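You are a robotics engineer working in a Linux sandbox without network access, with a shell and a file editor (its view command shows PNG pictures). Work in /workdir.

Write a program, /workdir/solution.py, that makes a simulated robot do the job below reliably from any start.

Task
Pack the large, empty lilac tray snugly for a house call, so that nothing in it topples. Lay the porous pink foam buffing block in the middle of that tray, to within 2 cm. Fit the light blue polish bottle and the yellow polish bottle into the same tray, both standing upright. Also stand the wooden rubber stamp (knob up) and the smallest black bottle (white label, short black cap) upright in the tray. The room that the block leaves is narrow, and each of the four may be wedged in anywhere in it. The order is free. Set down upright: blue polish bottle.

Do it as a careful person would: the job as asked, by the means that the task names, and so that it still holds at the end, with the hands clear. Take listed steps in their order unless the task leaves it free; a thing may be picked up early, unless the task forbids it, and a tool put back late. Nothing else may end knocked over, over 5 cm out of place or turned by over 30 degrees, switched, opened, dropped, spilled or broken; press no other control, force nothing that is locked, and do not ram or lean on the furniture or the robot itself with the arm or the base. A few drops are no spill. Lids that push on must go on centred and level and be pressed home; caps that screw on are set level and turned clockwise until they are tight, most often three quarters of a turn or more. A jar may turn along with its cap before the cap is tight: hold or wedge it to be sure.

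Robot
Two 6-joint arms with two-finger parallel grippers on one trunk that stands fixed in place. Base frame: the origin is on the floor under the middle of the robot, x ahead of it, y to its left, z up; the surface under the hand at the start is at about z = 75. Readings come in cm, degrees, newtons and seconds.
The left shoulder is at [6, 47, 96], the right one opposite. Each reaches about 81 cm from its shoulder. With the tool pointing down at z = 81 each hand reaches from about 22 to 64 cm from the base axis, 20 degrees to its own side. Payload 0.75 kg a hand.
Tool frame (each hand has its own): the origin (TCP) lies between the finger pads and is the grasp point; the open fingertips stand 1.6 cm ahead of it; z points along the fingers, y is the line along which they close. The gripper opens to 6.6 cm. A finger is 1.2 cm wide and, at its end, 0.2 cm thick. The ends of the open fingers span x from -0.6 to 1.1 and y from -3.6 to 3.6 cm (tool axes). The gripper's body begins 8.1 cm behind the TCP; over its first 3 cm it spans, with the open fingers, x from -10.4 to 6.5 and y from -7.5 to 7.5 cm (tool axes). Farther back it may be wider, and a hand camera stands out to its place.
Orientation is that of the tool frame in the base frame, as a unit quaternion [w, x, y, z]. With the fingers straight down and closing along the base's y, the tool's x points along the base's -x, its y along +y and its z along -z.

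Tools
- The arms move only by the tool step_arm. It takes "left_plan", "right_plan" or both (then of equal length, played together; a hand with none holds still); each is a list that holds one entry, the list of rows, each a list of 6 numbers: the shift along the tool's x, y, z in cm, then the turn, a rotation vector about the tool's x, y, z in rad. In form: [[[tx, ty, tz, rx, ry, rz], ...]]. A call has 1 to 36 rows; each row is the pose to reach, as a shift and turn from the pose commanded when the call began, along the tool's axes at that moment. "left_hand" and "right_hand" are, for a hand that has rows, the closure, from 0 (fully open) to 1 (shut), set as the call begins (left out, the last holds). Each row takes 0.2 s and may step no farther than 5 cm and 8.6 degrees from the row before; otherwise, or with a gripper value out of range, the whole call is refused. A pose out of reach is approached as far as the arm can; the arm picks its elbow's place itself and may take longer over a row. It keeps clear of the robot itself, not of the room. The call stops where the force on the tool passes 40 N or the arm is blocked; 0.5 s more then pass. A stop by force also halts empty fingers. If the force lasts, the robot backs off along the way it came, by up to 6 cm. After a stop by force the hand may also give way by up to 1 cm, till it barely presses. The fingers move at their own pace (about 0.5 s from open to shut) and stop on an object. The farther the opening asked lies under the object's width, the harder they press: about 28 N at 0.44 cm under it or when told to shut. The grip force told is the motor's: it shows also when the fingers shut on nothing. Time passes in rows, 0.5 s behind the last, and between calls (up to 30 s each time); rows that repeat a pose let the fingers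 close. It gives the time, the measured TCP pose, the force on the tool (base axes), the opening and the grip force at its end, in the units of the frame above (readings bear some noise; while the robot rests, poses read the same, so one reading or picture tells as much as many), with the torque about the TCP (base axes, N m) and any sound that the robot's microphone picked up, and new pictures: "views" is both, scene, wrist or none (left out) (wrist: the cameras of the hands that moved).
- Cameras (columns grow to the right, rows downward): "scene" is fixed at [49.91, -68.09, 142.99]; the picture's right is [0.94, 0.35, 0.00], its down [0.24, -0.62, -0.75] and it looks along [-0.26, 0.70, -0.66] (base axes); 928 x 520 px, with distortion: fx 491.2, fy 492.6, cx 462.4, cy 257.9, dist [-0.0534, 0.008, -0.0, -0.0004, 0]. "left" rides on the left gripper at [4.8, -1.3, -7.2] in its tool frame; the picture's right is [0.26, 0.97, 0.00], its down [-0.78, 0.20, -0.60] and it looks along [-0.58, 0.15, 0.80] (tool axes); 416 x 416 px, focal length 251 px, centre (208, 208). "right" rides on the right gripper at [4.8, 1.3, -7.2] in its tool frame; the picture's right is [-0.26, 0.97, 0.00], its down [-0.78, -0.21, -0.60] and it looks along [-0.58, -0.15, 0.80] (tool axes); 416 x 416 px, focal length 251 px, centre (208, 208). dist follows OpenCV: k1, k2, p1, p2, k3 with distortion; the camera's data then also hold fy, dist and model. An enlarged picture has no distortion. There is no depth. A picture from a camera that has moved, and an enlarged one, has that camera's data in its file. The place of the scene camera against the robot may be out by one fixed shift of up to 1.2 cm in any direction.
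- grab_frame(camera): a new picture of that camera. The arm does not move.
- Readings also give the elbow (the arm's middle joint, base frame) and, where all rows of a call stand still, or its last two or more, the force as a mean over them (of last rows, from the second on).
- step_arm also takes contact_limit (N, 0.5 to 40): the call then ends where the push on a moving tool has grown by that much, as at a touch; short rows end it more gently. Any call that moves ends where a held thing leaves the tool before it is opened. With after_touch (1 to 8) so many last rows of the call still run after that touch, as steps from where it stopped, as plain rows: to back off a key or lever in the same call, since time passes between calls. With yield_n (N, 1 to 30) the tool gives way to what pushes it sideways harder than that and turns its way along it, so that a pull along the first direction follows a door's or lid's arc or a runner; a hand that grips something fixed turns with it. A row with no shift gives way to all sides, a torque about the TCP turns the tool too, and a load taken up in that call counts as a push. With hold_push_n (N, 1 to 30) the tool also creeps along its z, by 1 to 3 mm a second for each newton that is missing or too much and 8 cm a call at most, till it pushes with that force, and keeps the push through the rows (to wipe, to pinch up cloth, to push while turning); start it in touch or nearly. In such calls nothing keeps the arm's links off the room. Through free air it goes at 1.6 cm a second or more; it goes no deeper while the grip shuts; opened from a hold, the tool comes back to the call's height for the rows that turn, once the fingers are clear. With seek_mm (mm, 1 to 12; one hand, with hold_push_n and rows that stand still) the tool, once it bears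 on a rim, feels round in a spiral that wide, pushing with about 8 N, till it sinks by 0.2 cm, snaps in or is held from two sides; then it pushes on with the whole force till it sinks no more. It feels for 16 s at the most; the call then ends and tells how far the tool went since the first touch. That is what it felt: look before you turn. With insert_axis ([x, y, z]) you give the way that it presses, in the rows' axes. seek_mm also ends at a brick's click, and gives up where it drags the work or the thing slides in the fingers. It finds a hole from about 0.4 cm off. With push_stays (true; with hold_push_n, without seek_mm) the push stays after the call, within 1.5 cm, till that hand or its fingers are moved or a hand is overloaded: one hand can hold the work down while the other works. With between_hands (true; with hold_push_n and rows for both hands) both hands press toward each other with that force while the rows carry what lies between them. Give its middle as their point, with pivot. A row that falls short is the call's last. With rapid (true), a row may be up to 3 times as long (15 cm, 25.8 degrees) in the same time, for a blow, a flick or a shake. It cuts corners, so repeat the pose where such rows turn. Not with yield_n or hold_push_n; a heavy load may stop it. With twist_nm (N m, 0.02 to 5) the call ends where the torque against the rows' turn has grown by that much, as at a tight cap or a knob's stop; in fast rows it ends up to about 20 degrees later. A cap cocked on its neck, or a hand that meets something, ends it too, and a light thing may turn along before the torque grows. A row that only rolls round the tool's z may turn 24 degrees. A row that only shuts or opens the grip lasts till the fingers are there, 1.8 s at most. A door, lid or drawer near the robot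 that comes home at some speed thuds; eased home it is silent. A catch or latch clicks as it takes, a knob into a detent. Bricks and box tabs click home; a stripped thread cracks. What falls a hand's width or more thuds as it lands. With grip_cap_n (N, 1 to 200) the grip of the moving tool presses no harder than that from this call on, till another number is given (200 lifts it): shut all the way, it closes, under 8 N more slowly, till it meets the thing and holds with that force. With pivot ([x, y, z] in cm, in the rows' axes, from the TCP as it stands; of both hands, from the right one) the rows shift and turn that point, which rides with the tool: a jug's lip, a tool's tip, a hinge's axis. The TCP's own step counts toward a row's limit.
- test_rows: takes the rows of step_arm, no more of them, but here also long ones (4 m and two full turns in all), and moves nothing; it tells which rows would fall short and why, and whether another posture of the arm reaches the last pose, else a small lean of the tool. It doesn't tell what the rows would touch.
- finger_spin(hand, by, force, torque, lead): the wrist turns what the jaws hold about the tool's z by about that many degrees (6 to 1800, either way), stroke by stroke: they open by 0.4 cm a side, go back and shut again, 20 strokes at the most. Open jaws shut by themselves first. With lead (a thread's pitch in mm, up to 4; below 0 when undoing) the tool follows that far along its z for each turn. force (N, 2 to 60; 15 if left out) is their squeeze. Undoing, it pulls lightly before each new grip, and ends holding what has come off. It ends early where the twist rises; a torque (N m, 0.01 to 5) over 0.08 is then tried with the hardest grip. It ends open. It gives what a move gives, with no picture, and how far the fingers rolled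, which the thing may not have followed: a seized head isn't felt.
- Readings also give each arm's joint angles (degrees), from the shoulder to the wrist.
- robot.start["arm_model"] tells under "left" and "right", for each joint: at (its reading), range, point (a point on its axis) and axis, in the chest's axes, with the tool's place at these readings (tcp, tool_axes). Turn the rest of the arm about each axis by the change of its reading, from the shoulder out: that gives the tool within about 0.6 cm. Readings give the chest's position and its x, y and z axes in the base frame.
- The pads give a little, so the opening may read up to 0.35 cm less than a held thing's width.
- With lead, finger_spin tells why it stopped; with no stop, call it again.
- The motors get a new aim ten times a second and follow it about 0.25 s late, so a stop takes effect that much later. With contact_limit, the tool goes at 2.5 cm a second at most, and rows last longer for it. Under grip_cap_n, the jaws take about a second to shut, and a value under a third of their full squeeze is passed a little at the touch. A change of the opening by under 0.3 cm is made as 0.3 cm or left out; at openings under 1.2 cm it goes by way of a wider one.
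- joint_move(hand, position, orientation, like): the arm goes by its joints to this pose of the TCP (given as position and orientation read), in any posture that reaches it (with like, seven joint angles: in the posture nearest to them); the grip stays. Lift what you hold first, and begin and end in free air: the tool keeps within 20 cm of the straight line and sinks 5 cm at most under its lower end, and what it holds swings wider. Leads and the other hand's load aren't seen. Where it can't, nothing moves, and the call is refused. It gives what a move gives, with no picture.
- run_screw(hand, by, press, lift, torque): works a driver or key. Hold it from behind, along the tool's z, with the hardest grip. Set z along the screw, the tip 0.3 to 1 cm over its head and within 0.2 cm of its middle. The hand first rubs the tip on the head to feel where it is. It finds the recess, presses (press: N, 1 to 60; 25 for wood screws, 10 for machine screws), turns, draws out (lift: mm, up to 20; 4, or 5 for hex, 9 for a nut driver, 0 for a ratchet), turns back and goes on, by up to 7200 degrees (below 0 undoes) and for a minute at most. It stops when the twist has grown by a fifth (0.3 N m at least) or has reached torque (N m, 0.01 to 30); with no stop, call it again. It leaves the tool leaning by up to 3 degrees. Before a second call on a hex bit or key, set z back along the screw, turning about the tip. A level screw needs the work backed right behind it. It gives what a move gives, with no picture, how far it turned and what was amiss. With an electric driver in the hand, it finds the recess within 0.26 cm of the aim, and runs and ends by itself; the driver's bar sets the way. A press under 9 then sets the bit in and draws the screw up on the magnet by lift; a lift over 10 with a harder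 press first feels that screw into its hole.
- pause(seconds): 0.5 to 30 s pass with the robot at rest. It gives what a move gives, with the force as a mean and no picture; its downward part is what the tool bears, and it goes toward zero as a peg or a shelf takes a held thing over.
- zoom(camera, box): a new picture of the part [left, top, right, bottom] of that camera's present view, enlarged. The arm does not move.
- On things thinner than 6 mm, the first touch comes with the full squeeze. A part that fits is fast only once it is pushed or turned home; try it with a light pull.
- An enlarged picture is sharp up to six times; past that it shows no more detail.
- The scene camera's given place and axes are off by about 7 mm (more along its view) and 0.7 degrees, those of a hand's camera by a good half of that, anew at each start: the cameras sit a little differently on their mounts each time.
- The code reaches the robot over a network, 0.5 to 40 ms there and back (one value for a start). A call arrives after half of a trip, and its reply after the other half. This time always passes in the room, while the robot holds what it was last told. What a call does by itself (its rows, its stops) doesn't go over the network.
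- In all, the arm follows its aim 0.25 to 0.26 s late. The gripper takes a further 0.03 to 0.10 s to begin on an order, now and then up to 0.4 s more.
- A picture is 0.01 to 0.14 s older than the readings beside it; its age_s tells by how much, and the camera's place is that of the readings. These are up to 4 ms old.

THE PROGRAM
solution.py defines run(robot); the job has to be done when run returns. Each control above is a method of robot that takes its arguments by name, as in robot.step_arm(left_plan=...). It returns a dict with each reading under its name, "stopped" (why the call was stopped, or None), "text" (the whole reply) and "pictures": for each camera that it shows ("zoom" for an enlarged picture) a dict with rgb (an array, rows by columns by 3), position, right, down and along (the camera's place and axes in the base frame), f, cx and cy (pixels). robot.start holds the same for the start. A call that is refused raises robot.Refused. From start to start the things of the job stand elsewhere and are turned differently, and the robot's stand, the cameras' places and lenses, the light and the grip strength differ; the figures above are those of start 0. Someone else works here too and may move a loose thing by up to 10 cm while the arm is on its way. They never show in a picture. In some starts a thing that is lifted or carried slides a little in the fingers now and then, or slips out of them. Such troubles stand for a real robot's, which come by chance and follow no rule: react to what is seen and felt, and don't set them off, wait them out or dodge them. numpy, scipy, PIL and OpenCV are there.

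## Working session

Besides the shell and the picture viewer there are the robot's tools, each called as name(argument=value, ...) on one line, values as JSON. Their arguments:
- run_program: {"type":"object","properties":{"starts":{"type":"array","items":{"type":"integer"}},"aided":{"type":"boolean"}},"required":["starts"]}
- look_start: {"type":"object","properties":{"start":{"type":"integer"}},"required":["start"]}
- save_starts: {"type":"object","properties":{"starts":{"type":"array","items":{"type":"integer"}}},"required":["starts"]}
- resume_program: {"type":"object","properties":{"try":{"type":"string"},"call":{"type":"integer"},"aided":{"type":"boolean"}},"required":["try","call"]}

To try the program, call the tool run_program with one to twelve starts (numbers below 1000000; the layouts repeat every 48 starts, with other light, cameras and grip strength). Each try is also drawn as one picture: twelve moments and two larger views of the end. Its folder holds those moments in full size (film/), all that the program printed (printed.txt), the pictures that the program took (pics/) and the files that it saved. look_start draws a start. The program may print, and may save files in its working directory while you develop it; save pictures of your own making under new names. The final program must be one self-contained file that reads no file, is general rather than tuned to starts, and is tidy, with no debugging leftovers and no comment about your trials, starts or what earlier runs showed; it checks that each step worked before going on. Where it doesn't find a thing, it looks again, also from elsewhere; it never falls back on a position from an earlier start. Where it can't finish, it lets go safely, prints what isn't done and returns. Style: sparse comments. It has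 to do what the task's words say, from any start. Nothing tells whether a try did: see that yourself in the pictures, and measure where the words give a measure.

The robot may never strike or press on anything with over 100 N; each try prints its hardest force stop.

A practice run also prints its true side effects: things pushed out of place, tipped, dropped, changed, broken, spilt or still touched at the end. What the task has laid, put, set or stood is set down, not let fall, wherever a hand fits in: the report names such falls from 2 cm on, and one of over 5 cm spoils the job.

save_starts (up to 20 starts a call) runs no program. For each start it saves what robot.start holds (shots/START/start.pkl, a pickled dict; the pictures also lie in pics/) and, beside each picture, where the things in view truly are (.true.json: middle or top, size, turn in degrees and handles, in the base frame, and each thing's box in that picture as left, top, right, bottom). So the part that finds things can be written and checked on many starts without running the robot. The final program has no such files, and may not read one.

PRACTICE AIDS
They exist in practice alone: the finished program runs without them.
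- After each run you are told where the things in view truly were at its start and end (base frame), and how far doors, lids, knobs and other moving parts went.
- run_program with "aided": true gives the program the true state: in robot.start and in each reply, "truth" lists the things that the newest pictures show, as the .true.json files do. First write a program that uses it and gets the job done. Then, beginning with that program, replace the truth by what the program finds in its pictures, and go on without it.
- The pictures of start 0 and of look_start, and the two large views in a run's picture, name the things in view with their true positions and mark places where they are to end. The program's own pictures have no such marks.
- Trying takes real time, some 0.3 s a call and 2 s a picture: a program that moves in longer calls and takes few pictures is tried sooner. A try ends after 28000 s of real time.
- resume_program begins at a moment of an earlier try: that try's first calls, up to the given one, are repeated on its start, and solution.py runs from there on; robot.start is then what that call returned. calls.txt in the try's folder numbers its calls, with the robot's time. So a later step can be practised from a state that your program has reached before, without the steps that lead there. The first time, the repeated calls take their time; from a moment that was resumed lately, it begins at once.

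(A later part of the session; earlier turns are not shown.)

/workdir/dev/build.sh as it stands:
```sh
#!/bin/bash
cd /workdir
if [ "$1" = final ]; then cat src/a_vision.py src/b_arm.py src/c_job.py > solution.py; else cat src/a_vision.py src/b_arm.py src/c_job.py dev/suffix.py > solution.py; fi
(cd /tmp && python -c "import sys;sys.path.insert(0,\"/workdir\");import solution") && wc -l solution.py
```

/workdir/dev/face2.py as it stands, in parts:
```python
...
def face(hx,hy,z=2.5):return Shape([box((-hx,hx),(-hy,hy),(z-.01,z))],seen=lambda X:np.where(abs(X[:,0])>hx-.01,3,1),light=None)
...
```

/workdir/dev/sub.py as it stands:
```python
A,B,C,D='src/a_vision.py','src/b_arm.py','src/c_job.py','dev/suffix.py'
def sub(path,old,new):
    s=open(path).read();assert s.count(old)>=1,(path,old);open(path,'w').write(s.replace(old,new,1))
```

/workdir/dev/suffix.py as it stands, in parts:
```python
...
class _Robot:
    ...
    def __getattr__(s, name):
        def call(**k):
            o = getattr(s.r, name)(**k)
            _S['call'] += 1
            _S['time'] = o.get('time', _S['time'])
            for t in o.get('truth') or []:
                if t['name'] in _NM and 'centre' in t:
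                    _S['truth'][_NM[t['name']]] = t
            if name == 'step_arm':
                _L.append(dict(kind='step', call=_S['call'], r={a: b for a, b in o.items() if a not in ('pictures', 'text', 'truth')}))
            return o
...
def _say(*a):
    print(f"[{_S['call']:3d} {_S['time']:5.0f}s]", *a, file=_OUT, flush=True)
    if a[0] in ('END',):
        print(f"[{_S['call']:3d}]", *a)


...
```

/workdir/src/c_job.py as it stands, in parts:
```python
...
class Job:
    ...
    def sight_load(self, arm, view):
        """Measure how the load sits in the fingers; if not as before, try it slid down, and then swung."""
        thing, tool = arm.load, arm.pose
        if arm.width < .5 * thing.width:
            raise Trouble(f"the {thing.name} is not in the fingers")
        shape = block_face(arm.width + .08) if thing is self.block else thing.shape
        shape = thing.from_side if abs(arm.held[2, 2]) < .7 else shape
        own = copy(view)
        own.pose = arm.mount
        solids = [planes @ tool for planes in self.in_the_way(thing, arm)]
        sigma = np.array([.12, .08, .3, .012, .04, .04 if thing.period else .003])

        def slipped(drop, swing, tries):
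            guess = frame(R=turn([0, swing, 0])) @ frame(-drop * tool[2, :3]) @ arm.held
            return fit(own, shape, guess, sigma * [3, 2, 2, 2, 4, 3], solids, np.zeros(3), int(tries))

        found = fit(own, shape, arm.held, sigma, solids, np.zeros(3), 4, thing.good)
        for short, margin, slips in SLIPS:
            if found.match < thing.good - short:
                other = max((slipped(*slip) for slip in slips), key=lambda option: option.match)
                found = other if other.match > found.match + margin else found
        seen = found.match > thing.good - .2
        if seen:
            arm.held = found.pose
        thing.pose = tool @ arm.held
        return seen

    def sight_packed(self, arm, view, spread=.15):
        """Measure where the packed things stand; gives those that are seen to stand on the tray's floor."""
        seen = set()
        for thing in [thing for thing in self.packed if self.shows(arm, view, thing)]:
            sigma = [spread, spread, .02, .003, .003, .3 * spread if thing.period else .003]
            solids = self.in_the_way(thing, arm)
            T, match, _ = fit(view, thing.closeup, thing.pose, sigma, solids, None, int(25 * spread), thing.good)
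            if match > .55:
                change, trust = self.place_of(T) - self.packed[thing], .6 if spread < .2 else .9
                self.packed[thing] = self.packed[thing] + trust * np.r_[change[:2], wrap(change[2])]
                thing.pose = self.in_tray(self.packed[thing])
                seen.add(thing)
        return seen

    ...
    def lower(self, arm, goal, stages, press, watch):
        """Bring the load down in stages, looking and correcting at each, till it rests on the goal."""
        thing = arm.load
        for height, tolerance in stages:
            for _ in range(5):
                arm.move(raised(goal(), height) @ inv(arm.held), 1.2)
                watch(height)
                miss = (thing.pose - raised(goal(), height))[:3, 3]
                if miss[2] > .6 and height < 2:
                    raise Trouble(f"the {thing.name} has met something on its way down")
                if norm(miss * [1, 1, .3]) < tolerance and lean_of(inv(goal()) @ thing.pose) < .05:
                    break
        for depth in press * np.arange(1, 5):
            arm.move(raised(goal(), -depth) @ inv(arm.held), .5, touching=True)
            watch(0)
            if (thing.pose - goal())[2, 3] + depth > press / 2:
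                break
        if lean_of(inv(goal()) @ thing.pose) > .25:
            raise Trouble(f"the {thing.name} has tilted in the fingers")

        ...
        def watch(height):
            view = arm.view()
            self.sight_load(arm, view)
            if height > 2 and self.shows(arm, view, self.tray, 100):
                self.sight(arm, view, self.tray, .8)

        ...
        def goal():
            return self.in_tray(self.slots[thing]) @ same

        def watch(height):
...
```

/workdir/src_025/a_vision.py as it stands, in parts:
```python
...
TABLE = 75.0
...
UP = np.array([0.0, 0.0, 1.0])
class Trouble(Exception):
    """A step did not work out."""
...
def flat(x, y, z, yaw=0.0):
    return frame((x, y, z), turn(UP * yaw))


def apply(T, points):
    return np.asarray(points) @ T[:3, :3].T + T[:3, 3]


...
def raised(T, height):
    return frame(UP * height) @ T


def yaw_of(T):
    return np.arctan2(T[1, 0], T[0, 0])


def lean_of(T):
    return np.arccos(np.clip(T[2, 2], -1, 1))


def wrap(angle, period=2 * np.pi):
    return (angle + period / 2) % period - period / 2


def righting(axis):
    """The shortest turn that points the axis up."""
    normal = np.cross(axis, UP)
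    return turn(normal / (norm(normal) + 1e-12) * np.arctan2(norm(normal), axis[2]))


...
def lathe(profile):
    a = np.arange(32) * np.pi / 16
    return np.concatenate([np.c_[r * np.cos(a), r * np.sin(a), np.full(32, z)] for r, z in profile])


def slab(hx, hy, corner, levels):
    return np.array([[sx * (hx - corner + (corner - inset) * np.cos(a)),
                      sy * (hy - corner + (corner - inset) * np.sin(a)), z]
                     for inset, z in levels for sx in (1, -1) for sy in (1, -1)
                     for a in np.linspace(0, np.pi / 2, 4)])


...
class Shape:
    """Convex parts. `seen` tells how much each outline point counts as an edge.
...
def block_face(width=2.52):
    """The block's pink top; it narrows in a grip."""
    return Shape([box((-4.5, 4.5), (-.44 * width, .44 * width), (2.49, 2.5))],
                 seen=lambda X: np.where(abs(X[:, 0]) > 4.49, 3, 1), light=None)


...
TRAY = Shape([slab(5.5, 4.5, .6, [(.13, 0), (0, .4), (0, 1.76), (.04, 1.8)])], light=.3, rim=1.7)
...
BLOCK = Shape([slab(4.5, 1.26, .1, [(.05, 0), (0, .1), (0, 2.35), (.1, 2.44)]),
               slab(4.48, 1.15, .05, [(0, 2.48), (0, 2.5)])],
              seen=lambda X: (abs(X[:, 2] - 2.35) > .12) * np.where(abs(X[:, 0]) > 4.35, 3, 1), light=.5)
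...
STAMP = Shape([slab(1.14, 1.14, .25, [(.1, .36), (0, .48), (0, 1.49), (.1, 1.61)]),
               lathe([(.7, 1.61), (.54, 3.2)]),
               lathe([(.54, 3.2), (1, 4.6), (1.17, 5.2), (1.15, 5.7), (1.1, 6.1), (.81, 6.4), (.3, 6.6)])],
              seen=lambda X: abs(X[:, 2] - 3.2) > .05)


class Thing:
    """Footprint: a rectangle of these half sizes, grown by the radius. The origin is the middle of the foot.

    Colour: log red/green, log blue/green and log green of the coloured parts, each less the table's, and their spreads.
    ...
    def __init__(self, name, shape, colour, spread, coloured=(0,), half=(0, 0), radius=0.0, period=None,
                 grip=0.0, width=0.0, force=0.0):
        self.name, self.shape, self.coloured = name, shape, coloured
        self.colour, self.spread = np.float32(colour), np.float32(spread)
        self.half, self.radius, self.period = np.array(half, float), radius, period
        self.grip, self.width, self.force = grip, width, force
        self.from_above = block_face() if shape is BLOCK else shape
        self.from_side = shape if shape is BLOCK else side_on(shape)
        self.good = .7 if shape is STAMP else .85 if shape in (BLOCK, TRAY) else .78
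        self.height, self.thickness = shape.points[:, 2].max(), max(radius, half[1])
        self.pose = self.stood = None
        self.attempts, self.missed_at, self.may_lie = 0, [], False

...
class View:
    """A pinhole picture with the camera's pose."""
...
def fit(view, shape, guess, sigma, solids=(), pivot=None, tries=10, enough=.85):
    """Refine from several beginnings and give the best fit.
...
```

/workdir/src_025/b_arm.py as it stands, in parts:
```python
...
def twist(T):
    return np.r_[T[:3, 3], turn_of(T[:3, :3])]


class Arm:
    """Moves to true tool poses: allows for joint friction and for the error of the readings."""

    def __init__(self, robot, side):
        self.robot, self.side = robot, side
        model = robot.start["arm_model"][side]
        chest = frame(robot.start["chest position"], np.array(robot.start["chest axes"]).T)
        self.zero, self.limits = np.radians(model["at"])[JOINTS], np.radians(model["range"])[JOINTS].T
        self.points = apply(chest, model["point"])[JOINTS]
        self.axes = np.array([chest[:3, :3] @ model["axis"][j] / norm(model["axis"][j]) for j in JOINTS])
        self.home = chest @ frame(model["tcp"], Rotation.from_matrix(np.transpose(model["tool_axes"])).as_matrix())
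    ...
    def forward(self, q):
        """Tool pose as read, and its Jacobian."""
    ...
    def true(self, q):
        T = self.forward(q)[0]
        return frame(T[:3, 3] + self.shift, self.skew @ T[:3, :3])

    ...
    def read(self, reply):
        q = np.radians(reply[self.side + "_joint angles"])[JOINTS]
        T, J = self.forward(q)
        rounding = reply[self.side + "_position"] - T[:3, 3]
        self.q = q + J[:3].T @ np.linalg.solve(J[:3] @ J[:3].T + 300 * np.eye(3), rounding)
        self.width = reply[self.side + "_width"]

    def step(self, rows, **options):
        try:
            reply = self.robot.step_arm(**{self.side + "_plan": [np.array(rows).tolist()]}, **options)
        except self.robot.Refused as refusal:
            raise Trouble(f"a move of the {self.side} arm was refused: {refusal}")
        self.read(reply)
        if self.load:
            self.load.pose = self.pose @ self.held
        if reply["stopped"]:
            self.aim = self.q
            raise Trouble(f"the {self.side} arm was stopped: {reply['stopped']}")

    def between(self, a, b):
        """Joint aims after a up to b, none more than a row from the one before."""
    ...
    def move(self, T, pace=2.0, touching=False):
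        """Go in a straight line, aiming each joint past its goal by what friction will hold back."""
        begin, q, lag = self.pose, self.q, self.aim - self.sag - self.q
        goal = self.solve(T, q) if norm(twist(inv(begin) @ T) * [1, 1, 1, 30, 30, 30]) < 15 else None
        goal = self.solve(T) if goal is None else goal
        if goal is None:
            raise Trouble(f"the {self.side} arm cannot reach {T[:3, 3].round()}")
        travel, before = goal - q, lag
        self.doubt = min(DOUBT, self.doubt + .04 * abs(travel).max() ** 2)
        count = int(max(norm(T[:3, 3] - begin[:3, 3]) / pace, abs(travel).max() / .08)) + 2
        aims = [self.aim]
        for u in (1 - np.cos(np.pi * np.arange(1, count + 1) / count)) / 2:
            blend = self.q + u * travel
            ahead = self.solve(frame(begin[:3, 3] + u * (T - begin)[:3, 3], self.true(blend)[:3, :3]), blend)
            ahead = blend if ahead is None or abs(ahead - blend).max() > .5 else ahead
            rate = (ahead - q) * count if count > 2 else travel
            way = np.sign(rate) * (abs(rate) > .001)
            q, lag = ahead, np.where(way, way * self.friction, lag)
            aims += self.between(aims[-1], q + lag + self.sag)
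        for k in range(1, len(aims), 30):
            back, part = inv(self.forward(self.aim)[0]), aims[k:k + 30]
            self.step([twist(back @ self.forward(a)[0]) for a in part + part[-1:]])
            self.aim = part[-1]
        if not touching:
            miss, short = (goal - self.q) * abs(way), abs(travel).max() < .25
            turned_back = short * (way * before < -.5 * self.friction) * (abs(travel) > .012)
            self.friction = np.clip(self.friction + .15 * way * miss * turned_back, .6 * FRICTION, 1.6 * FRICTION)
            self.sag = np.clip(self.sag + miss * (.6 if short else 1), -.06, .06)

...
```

View /tmp/a.png

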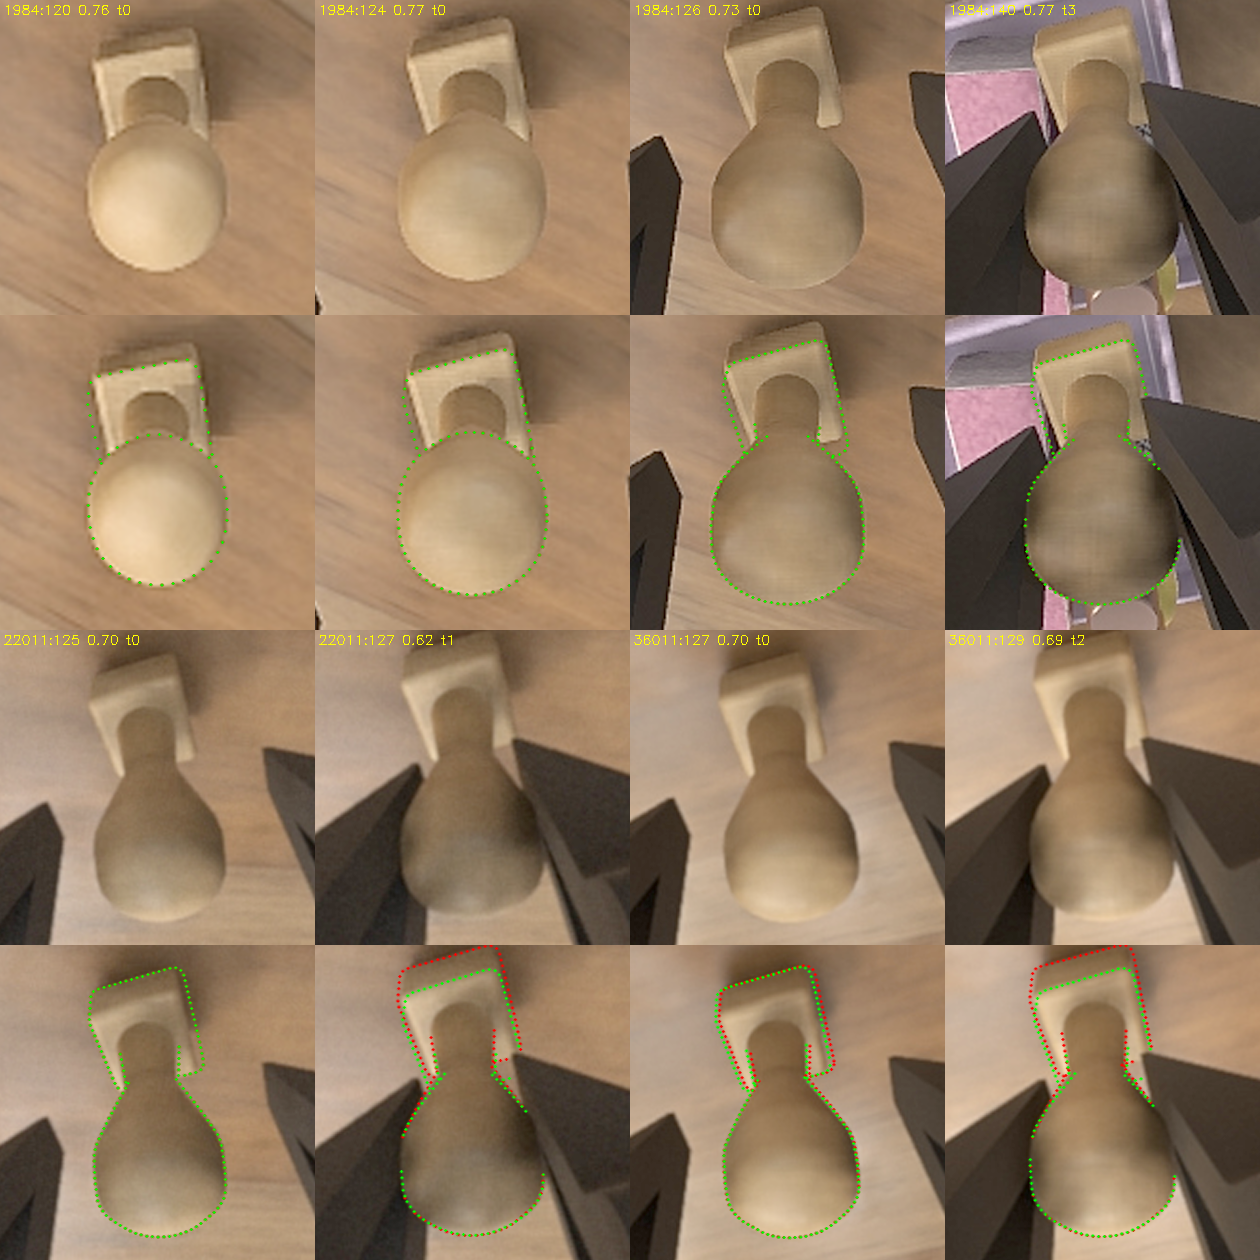

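```bash
cd /workdir; export OMP_NUM_THREADS=1; cat > dev/stampset.py <<'E'
import pickle,glob,sys,numpy as np
exec(open('src/a_vision.py').read())
out=[]
for d in sorted(sum([glob.glob('runs/'+a+'*') for a in '018,019,022,023,024,025'.split(',')],[])):
    try:L=pickle.load(open(d+'/log.pkl','rb'))
    except Exception:continue
    V={l['call']:l for l in L if l['kind']=='view'};F={}
    for l in L:
        if l['kind']=='fit' and l['by']!='detect':F.setdefault(l['call'],[]).append(l)
    seq=[];n=0
    for c in sorted(F):
        fs=F[c];f=fs[0];tr=[g for g in fs if g['by']=='sight' and g['name']=='tray'];v=V[c];t=v['truth'].get('stamp')
        if f['name']!='stamp' or not t or t['tilt']>7:seq=[];n=0;continue
        held=f['by']=='sight_load';cam=v['pose'];toW=cam@inv(f['pose'])
        item=dict(run=d[5:],call=c,png=v['png'],f=v['f'],centre=v['centre'],cam=cam,guess=toW@f['guess'],solids=[s.astype(float)@inv(toW) for s in f['solids']],tilt=t['tilt'],held=held)
        if not tr:
            fix=righting(f['T'][:3,2]) if not held else np.eye(3)
            seq.append((item,fix))
        else:
            R=righting(tr[0]['T'][:3,2]);n+=1
            if n in(2,4):
                tt=v['truth']['tray'];Tt=flat(*tt['centre'][:2],TABLE,np.radians(tt['yaw']))
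                if abs(wrap(yaw_of(Tt)-yaw_of(tr[0]['T'])))>2:Tt=Tt@flat(0,0,0,np.pi)
                out.append(dict(item,kind='tray',R=R,W=Tt@inv(tr[0]['T']),true=t['centre']))
            for it,fix in seq[::-1][:5]:
                R=R@fix
                if it['tilt']<=1:out.append(dict(it,kind='held' if it['held'] else 'stand',R=R))
            seq=[]
pickle.dump(out,open('/tmp/stampset.pkl','wb'));print(len(out),{k:sum(o['kind']==k for o in out) for k in('tray','held','stand')})
E
python dev/stampset.py
cat > dev/stamptest.py <<'E'
import pickle,sys,os,cv2,numpy as np
from multiprocessing import Pool
exec(open('src/a_vision.py').read());cv2.setNumThreads(1)
np.set_printoptions(precision=2,suppress=True,linewidth=220)
KN=lathe([(.54, 3.2), (1, 4.6), (1.17, 5.2), (1.15, 5.7), (1.1, 6.1), (.81, 6.4), (.3, 6.6)])
def model(face=None,neck=1.61,r=.7,low=.36,w=1,h=1.14):
    parts=[slab(h,h,.25,[(.1,low),(0,low+.12),(0,1.49)]+([] if face else [(.1,1.61)])),lathe([(r,neck),(.54,3.2)]),KN]
    if face:parts.append(slab(h,h,.25,[(face[0],face[1]),(.1,max(1.61,face[1]+.02))]))
    return Shape(parts,seen=lambda X:(abs(X[:,2]-3.2)>.05)*np.where(X[:,2]<2,w,1))
S=pickle.load(open('/tmp/stampset.pkl','rb'))[::int(os.environ.get('STEP',1))]
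def one(a):
    o,m=a;shape=eval(m)
    view=View(dict(rgb=cv2.imdecode(o['png'],1)[...,::-1].copy(),f=o['f'],cx=o['centre'][0]+.5,cy=o['centre'][1]+.5),o['cam'])
    g=o['guess'];T,match,_=fit(view,shape,g,[.4,.4,.5,.09,.09,.12],o['solids'],apply(g,UP*5.2),16,2)
    z=o['R']@T[:3,2];fw=o['cam'][:3,2]*[1,1,0];fw/=norm(fw);e=[0,0,0]
    if o['kind']=='tray':
        e=apply(o['W']@T,UP*3.3)-o['true'];e=[e@fw,e@np.cross(UP,fw),e[2]]
    return match,np.degrees(z@fw),np.degrees(z@np.cross(UP,fw)),abs(np.degrees(np.arccos(z[2]))-o['tilt']),*e
if __name__=='__main__':
    P=Pool(2)
    for m in sys.argv[1:]:
        X=np.array(P.map(one,[(o,m) for o in S],4));print(m)
        for k in('stand','held','tray'):
            x=X[[o['kind']==k for o in S]]
            print('  ',k,len(x),'match',np.percentile(x[:,0],[0,5,50]),'fw med %.1f'%np.median(x[:,1]),'err p50/90/max',np.percentile(x[:,3],[50,90,100]),'n>4:',(x[:,3]>4).sum(),*(('e mean',x[:,4:].mean(0),'sd',x[:,4:].std(0)) if k=='tray' else ()))
E
time python dev/stamptest.py "model()" "model(neck=1.65)" "model(face=(.03,1.55),neck=1.65)"
```

```text
343 {'tray': 108, 'held': 71, 'stand': 164}
model()
   stand 164 match [0.52 0.71 0.79] fw med -0.7 err p50/90/max [1.91 4.45 6.1 ] n>4: 22
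   held 71 match [0.61 0.66 0.73] fw med -0.2 err p50/90/max [1.72 3.41 5.46] n>4: 3
   tray 108 match [0.57 0.66 0.76] fw med 0.0 err p50/90/max [ 0.8   2.83 88.46] n>4: 5 e mean [-0.2  0.  -0.1] sd [3.14 0.3  0.31]
model(neck=1.65)
   stand 164 match [0.47 0.69 0.78] fw med 0.2 err p50/90/max [ 1.54  3.28 11.11] n>4: 16
   held 71 match [0.64 0.66 0.73] fw med 0.4 err p50/90/max [0.96 2.95 5.46] n>4: 3
   tray 108 match [0.59 0.65 0.74] fw med 0.1 err p50/90/max [ 0.79  2.55 88.32] n>4: 3 e mean [-0.2   0.   -0.11] sd [3.14 0.3  0.31]
model(face=(.03,1.55),neck=1.65)
   stand 164 match [0.5  0.7  0.76] fw med 0.1 err p50/90/max [1.44 3.44 8.05] n>4: 14
   held 71 match [0.62 0.64 0.7 ] fw med 0.4 err p50/90/max [0.98 3.05 5.42] n>4: 2
   tray 108 match [0.56 0.62 0.71] fw med 0.1 err p50/90/max [ 0.72  2.34 88.32] n>4: 3 e mean [-0.2   0.   -0.11] sd [3.14 0.29 0.33]
real	6m21.758s
user	12m23.001s
sys	0m9.353s
```

```bash
cd /workdir; export OMP_NUM_THREADS=1; python - <<'E'
s=open('dev/stamptest.py').read()
s=s.replace("S=pickle.load(open('/tmp/stampset.pkl','rb'))[::int(os.environ.get('STEP',1))]","S=[o for o in pickle.load(open('/tmp/stampset.pkl','rb')) if not(o['kind']=='tray' and lean_of(o['W'])>.2) and not(o['run'].endswith('start1984') and o['call']>145)][::int(os.environ.get('STEP',1))]")
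s=s.replace("print(m)\n","print(m);pickle.dump(X,open('/tmp/st_%d.pkl'%sys.argv[1:].index(m),'wb'))\n        print('   bad:','; '.join(f\"{o['run'].replace('_start',':')}@{o['call']}{o['kind'][0]} {x[1]:.0f},{x[2]:.0f}\" for o,x in zip(S,X) if x[3]>4))\n")
open('dev/stamptest.py','w').write(s)
E
time python dev/stamptest.py "model()" "model(face=(.03,1.55),neck=1.65)"
```

```text
model()
   bad: 018:11@129s -5,1; 018:24@116s -6,-0; 018:29@118s -5,2; 018:29@114s -6,2; 019:140030@186t 0,0; 019:200028@165t 57,-3; 019:200028@241s -2,-4; 019:200028@235s 1,-4; 019:230023@161t -9,2; 019:320033@169s -5,-2; 023:22011@125s 5,-1; 023:22011@119s 5,-1; 023:34850@176h -4,3; 023:34850@174h -5,3; 023:34850@172s -4,3; 023:34850@170s -5,2; 023:34850@166s -6,2; 023:36011@125s -4,2; 023:36011@135t 0,-0; 023:6408@116s -6,0; 023:84439@129h 5,-2; 023:84439@127s 5,-3; 023:86765@137s -6,-2; 024:140028@152s -4,-1; 024:22011@117s -6,1; 024:430039@172s 4,-2; 024:430039@176t -7,-1; 025:1984@126s -4,-0; 025:29569@201s -4,-1; 025:83780@161s -5,2
   stand 164 match [0.52 0.71 0.79] fw med -0.7 err p50/90/max [1.91 4.45 6.1 ] n>4: 22
   held 71 match [0.61 0.66 0.73] fw med -0.2 err p50/90/max [1.72 3.41 5.46] n>4: 3
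   tray 108 match [0.57 0.66 0.76] fw med 0.0 err p50/90/max [ 0.8   2.83 88.46] n>4: 5 e mean [-0.2  0.  -0.1] sd [3.14 0.3  0.31]
model(face=(.03,1.55),neck=1.65)
   bad: 019:140030@186t 0,0; 019:200028@157s -4,7; 019:200028@165t 57,-3; 019:200028@241s -2,-4; 019:200028@239s 1,-5; 019:200028@235s 1,-4; 019:230023@161t -11,2; 023:22011@125s 5,0; 023:22011@123s 5,-0; 023:22011@119s 5,-1; 023:34850@176h -4,3; 023:34850@174h -5,3; 023:34850@172s -4,3; 023:34850@170s -4,2; 023:34850@166s -6,3; 023:84439@127s 4,-3; 023:84439@121s 4,-2; 024:430039@172s 4,-2; 025:83780@161s -5,1
   stand 164 match [0.5  0.7  0.76] fw med 0.1 err p50/90/max [1.44 3.44 8.05] n>4: 14
   held 71 match [0.62 0.64 0.7 ] fw med 0.4 err p50/90/max [0.98 3.05 5.42] n>4: 2
   tray 108 match [0.56 0.62 0.71] fw med 0.1 err p50/90/max [ 0.72  2.34 88.32] n>4: 3 e mean [-0.2   0.   -0.11] sd [3.14 0.29 0.33]
real	4m27.981s
user	8m41.404s
sys	0m6.352s
```

```bash
cd /workdir; export OMP_NUM_THREADS=1; python - <<'E'
import pickle,glob,numpy as np
np.set_printoptions(precision=1,suppress=True,linewidth=200)
n=0
for d in sorted(glob.glob('runs/01[5-9]*')+glob.glob('runs/02[0-5]*')):
    try:L=pickle.load(open(d+'/log.pkl','rb'))
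    except Exception:continue
    o=[]
    for l in L:
        if l['kind']=='move':
            n+=1;dq=np.degrees(l['aim']-l['q'])
            if np.linalg.norm(l['e'])>2.2 or abs(dq).max()>6:o.append(f"@{l['call']}{l['side'][0]} T{l['T'][:3,3]} e{l['e']} dq{dq} q{np.degrees(l['q']).round()}")
    if o:print(d[5:],len(o),o[0])
print(n)
E
```

```text
016_start130010 4 @146r T[ 34.7 -22.6  80.3] e[ 0.1 -0.2  0.9] dq[ -3.    3.4  -0.2 -12.2  -6.    8. ] q[ 40.  11. 138. -57.  -1.  47.]
016_start140043 1 @236l T[38.3  0.5 80.4] e[ 0.7 -0.9  2. ] dq[ 0.4  2.2  0.2 -0.5 -0.8 -0. ] q[  45.   42.  105.  132.   42. -149.]
025_start1984 5 @153r T[25.6 -7.8 80.7] e[-0.2 -0.7 -0.4] dq[ -1.7  -1.5   5.  -46.5  -1.8  43.4] q[ 70.  21. 125. -80.  15.  97.]
7888
```

```bash
cd /workdir; export OMP_NUM_THREADS=1; cat > /tmp/e.py <<'E'
exec(open('dev/sub.py').read())
sub(B,'''    def step(self, rows, **options):
''','''    def step(self, rows, **options):
        """Play the rows; gives False if one of them fell short."""
''')
sub(B,'''            raise Trouble(f"the {self.side} arm was stopped: {reply['stopped']}")
''','''            raise Trouble(f"the {self.side} arm was stopped: {reply['stopped']}")
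        return "out of reach" not in reply["text"]
''')
sub(B,'''            self.step([twist(back @ self.forward(a)[0]) for a in part + part[-1:]])
            self.aim = part[-1]
''','''            reached = self.step([twist(back @ self.forward(a)[0]) for a in part + part[-1:]])
            self.aim = part[-1]
            if not reached and apart(self.true(self.aim), self.true(self.q + self.sag)) > 2.5:
                self.aim = self.q + self.sag
                raise Trouble(f"the {self.side} arm does not get to {T[:3, 3].round()}")
''')
sub(B,'''if norm(twist(inv(begin) @ T) * [1, 1, 1, 30, 30, 30]) < 15 else None''','''if apart(begin, T) < 15 else None''')
sub(B,'''

class Arm:''','''

def apart(A, B):
    return norm(twist(inv(A) @ B) * [1, 1, 1, 30, 30, 30])


class Arm:''')
sub(A,'''              seen=lambda X: abs(X[:, 2] - 3.2) > .05)
''','''              seen=lambda X: abs(X[:, 2] - 3.2) > .05)
# Wood on wood gives a faint outline, so from near by the top of the base and the foot of the neck count too.
STAMP_FROM_ABOVE = Shape([slab(1.14, 1.14, .25, [(.1, .36), (0, .48), (0, 1.49)]),
                          slab(1.14, 1.14, .25, [(.03, 1.55), (.1, 1.61)]),
                          lathe([(.7, 1.65), (.54, 3.2)]), STAMP.parts[2]], seen=STAMP.seen)
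''')
sub(A,"self.from_above = block_face() if shape is BLOCK else shape","self.from_above = {BLOCK: block_face(), STAMP: STAMP_FROM_ABOVE}.get(shape, shape)")
sub(A,"self.good = .7 if shape is STAMP else .85 if shape in (BLOCK, TRAY) else .78","self.good = {STAMP: .68, BLOCK: .85, TRAY: .85}.get(shape, .78)")
sub(C,"if thing is self.block else thing.shape\n","if thing is self.block else thing.from_above\n")
sub(C,"            if match > .55:\n                change, trust","            if match > min(.55, thing.good - .16):\n                change, trust")
sub(C,'''                arm.move(raised(goal(), height) @ inv(arm.held), 1.2)
                watch(height)
                miss = (thing.pose - raised(goal(), height))[:3, 3]
                if miss[2] > .6 and height < 2:
''','''                arm.move(raised(goal(), height) @ inv(arm.held), 1.2)
                hanging = arm.held if height > 2 else hanging
                watch(height)
                miss = (thing.pose - raised(goal(), height))[:3, 3]
                if height < 2 and (miss[2] > .6 or lean_of(inv(hanging) @ arm.held) > .17):
''')
sub(D,'''            if name == 'step_arm':
''','''            if name == 'step_arm' and 'out of reach' in o['text']:
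                _say('SHORT', [l for l in o['text'].split('\\n') if 'out of reach' in l])
            if name == 'step_arm':
''')
E
python /tmp/e.py; sed -n '/def lower/,/def release/p' src/c_job.py
```

```text
    def lower(self, arm, goal, stages, press, watch):
        """Bring the load down in stages, looking and correcting at each, till it rests on the goal."""
        thing = arm.load
        for height, tolerance in stages:
            for _ in range(5):
                arm.move(raised(goal(), height) @ inv(arm.held), 1.2)
                hanging = arm.held if height > 2 else hanging
                watch(height)
                miss = (thing.pose - raised(goal(), height))[:3, 3]
                if height < 2 and (miss[2] > .6 or lean_of(inv(hanging) @ arm.held) > .17):
                    raise Trouble(f"the {thing.name} has met something on its way down")
                if norm(miss * [1, 1, .3]) < tolerance and lean_of(inv(goal()) @ thing.pose) < .05:
                    break
        for depth in press * np.arange(1, 5):
            arm.move(raised(goal(), -depth) @ inv(arm.held), .5, touching=True)
            watch(0)
            if (thing.pose - goal())[2, 3] + depth > press / 2:
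                break
        if lean_of(inv(goal()) @ thing.pose) > .25:
            raise Trouble(f"the {thing.name} has tilted in the fingers")

    def release(self, arm):
```

```bash
cd /workdir; export OMP_NUM_THREADS=1; cat > /tmp/e.py <<'E'
exec(open('dev/sub.py').read())
sub(C,'''        for height, tolerance in stages:
            for _ in range(5):
                arm.move(raised(goal(), height) @ inv(arm.held), 1.2)
                hanging = arm.held if height > 2 else hanging
                watch(height)
                miss = (thing.pose - raised(goal(), height))[:3, 3]
                if height < 2 and (miss[2] > .6 or lean_of(inv(hanging) @ arm.held) > .17):
''','''        for height, tolerance in stages:
            before = arm.held
            for _ in range(5):
                arm.move(raised(goal(), height) @ inv(arm.held), 1.2)
                watch(height)
                miss, swing = (thing.pose - raised(goal(), height))[:3, 3], lean_of(inv(before) @ arm.held)
                if height < 2 and miss[2] > .6 or height < 4 and swing > .17:
''')
E
python /tmp/e.py; dev/build.sh; rm -rf src_027; cp -r src src_027; time python dev/replay.py 023,025_start1,025_start2 8; python dev/loadtest.py 023_start22011,023_start36011,025_start29569,025_start1984,023_start84439,023_start26217
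```

```text
1583 solution.py
222 unseen 0 xy z lean packed: rms [0.2  0.15 1.21 0.11] p90 [0.28 0.18 1.81 0.17] max [1.4  1.23 6.5  0.48]
buf too near: median 0.04 sd 0.10; blu too near: median 0.10 sd 0.09; yel too near: median 0.07 sd 0.30; sta too near: median -0.12 sd 0.18; bla too near: median 0.03 sd 0.10; 
   023_start83537 116 yel True [1.4  1.23 0.16 0.16]
   023_start84439 146 sta True [0.43 0.48 6.5  0.17]
   023_start34850 184 sta True [0.52 0.23 3.8  0.22]
   025_start140026 66 buf True [0.49 0.1  0.58 0.  ]
   023_start84439 38 buf True [0.45 0.06 2.45 0.  ]
   025_start11916 73 blu True [0.43 0.18 0.53 0.05]
   025_start120020 40 buf True [0.33 0.08 1.07 0.  ]
   023_start11916 120 blu True [0.3  0.14 1.81 0.01]
24
025_start1984 148 sta True 0.53 0.74 0.59 [ 1.27 -0.09 -0.19] [-0.02  0.17  0.08] 13 17 2.4
025_start1984 150 sta True 0.54 0.7 0.68 [ 1.18  0.13 -0.64] [-0.09  0.1  -0.02] 15 13 1.3
025_start1984 152 sta True 0.61 0.66 0.65 [ 0.81  0.15 -0.53] [-0.13  0.03 -0.02] 11 9 1.4
025_start1984 154 sta True 0.51 0.7 0.67 [ 1.18 -0.01 -1.42] [-0.29  0.01  0.  ] 25 25 1.4
025_start1984 164 sta True 0.34 0.77 0.77 [-0.35  0.99 -1.01] [-0.24 -0.17 -0.14] 31 35 1.5
025_start1984 170 sta True 0.49 0.57 0.58 [ 0.33 -0.28 -1.28] [ 0.26  0.11 -0.28] 51 92 2.7
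025_start1984 172 sta True 0.58 0.58 0.58 [ 0.05 -0.   -0.19] [ 0.06  0.01 -0.57] 51 92 3.1
025_start1984 174 sta True 0.54 0.55 0.55 [ 0.02  0.01 -0.09] [-0.06  0.   -0.75] 52 91 3.2
025_start29569 62 blu True 0.43 0.89 0.89 [0.4  0.32 2.35] [ 0.07 -0.46 -0.01] 2 2 1.3
real	2m3.520s
user	3m50.760s
sys	0m1.796s
```

```bash
cd /workdir; wc -l src/*.py solution.py; ls runs | tail -15; cat dev/build.sh
```

```text
   483 src/a_vision.py
   193 src/b_arm.py
   734 src/c_job.py
  1583 solution.py
  2993 total
024_start140028
024_start22011
024_start430039
024_start440021
025_start11916
025_start120020
025_start140026
025_start1984
025_start29569
025_start440021
025_start52399
025_start83780
025_start84889
025_start85987
026_start1984
#!/bin/bash
cd /workdir
if [ "$1" = final ]; then cat src/a_vision.py src/b_arm.py src/c_job.py > solution.py; else cat src/a_vision.py src/b_arm.py src/c_job.py dev/suffix.py > solution.py; fi
(cd /tmp && python -c "import sys;sys.path.insert(0,\"/workdir\");import solution") && wc -l solution.py
```

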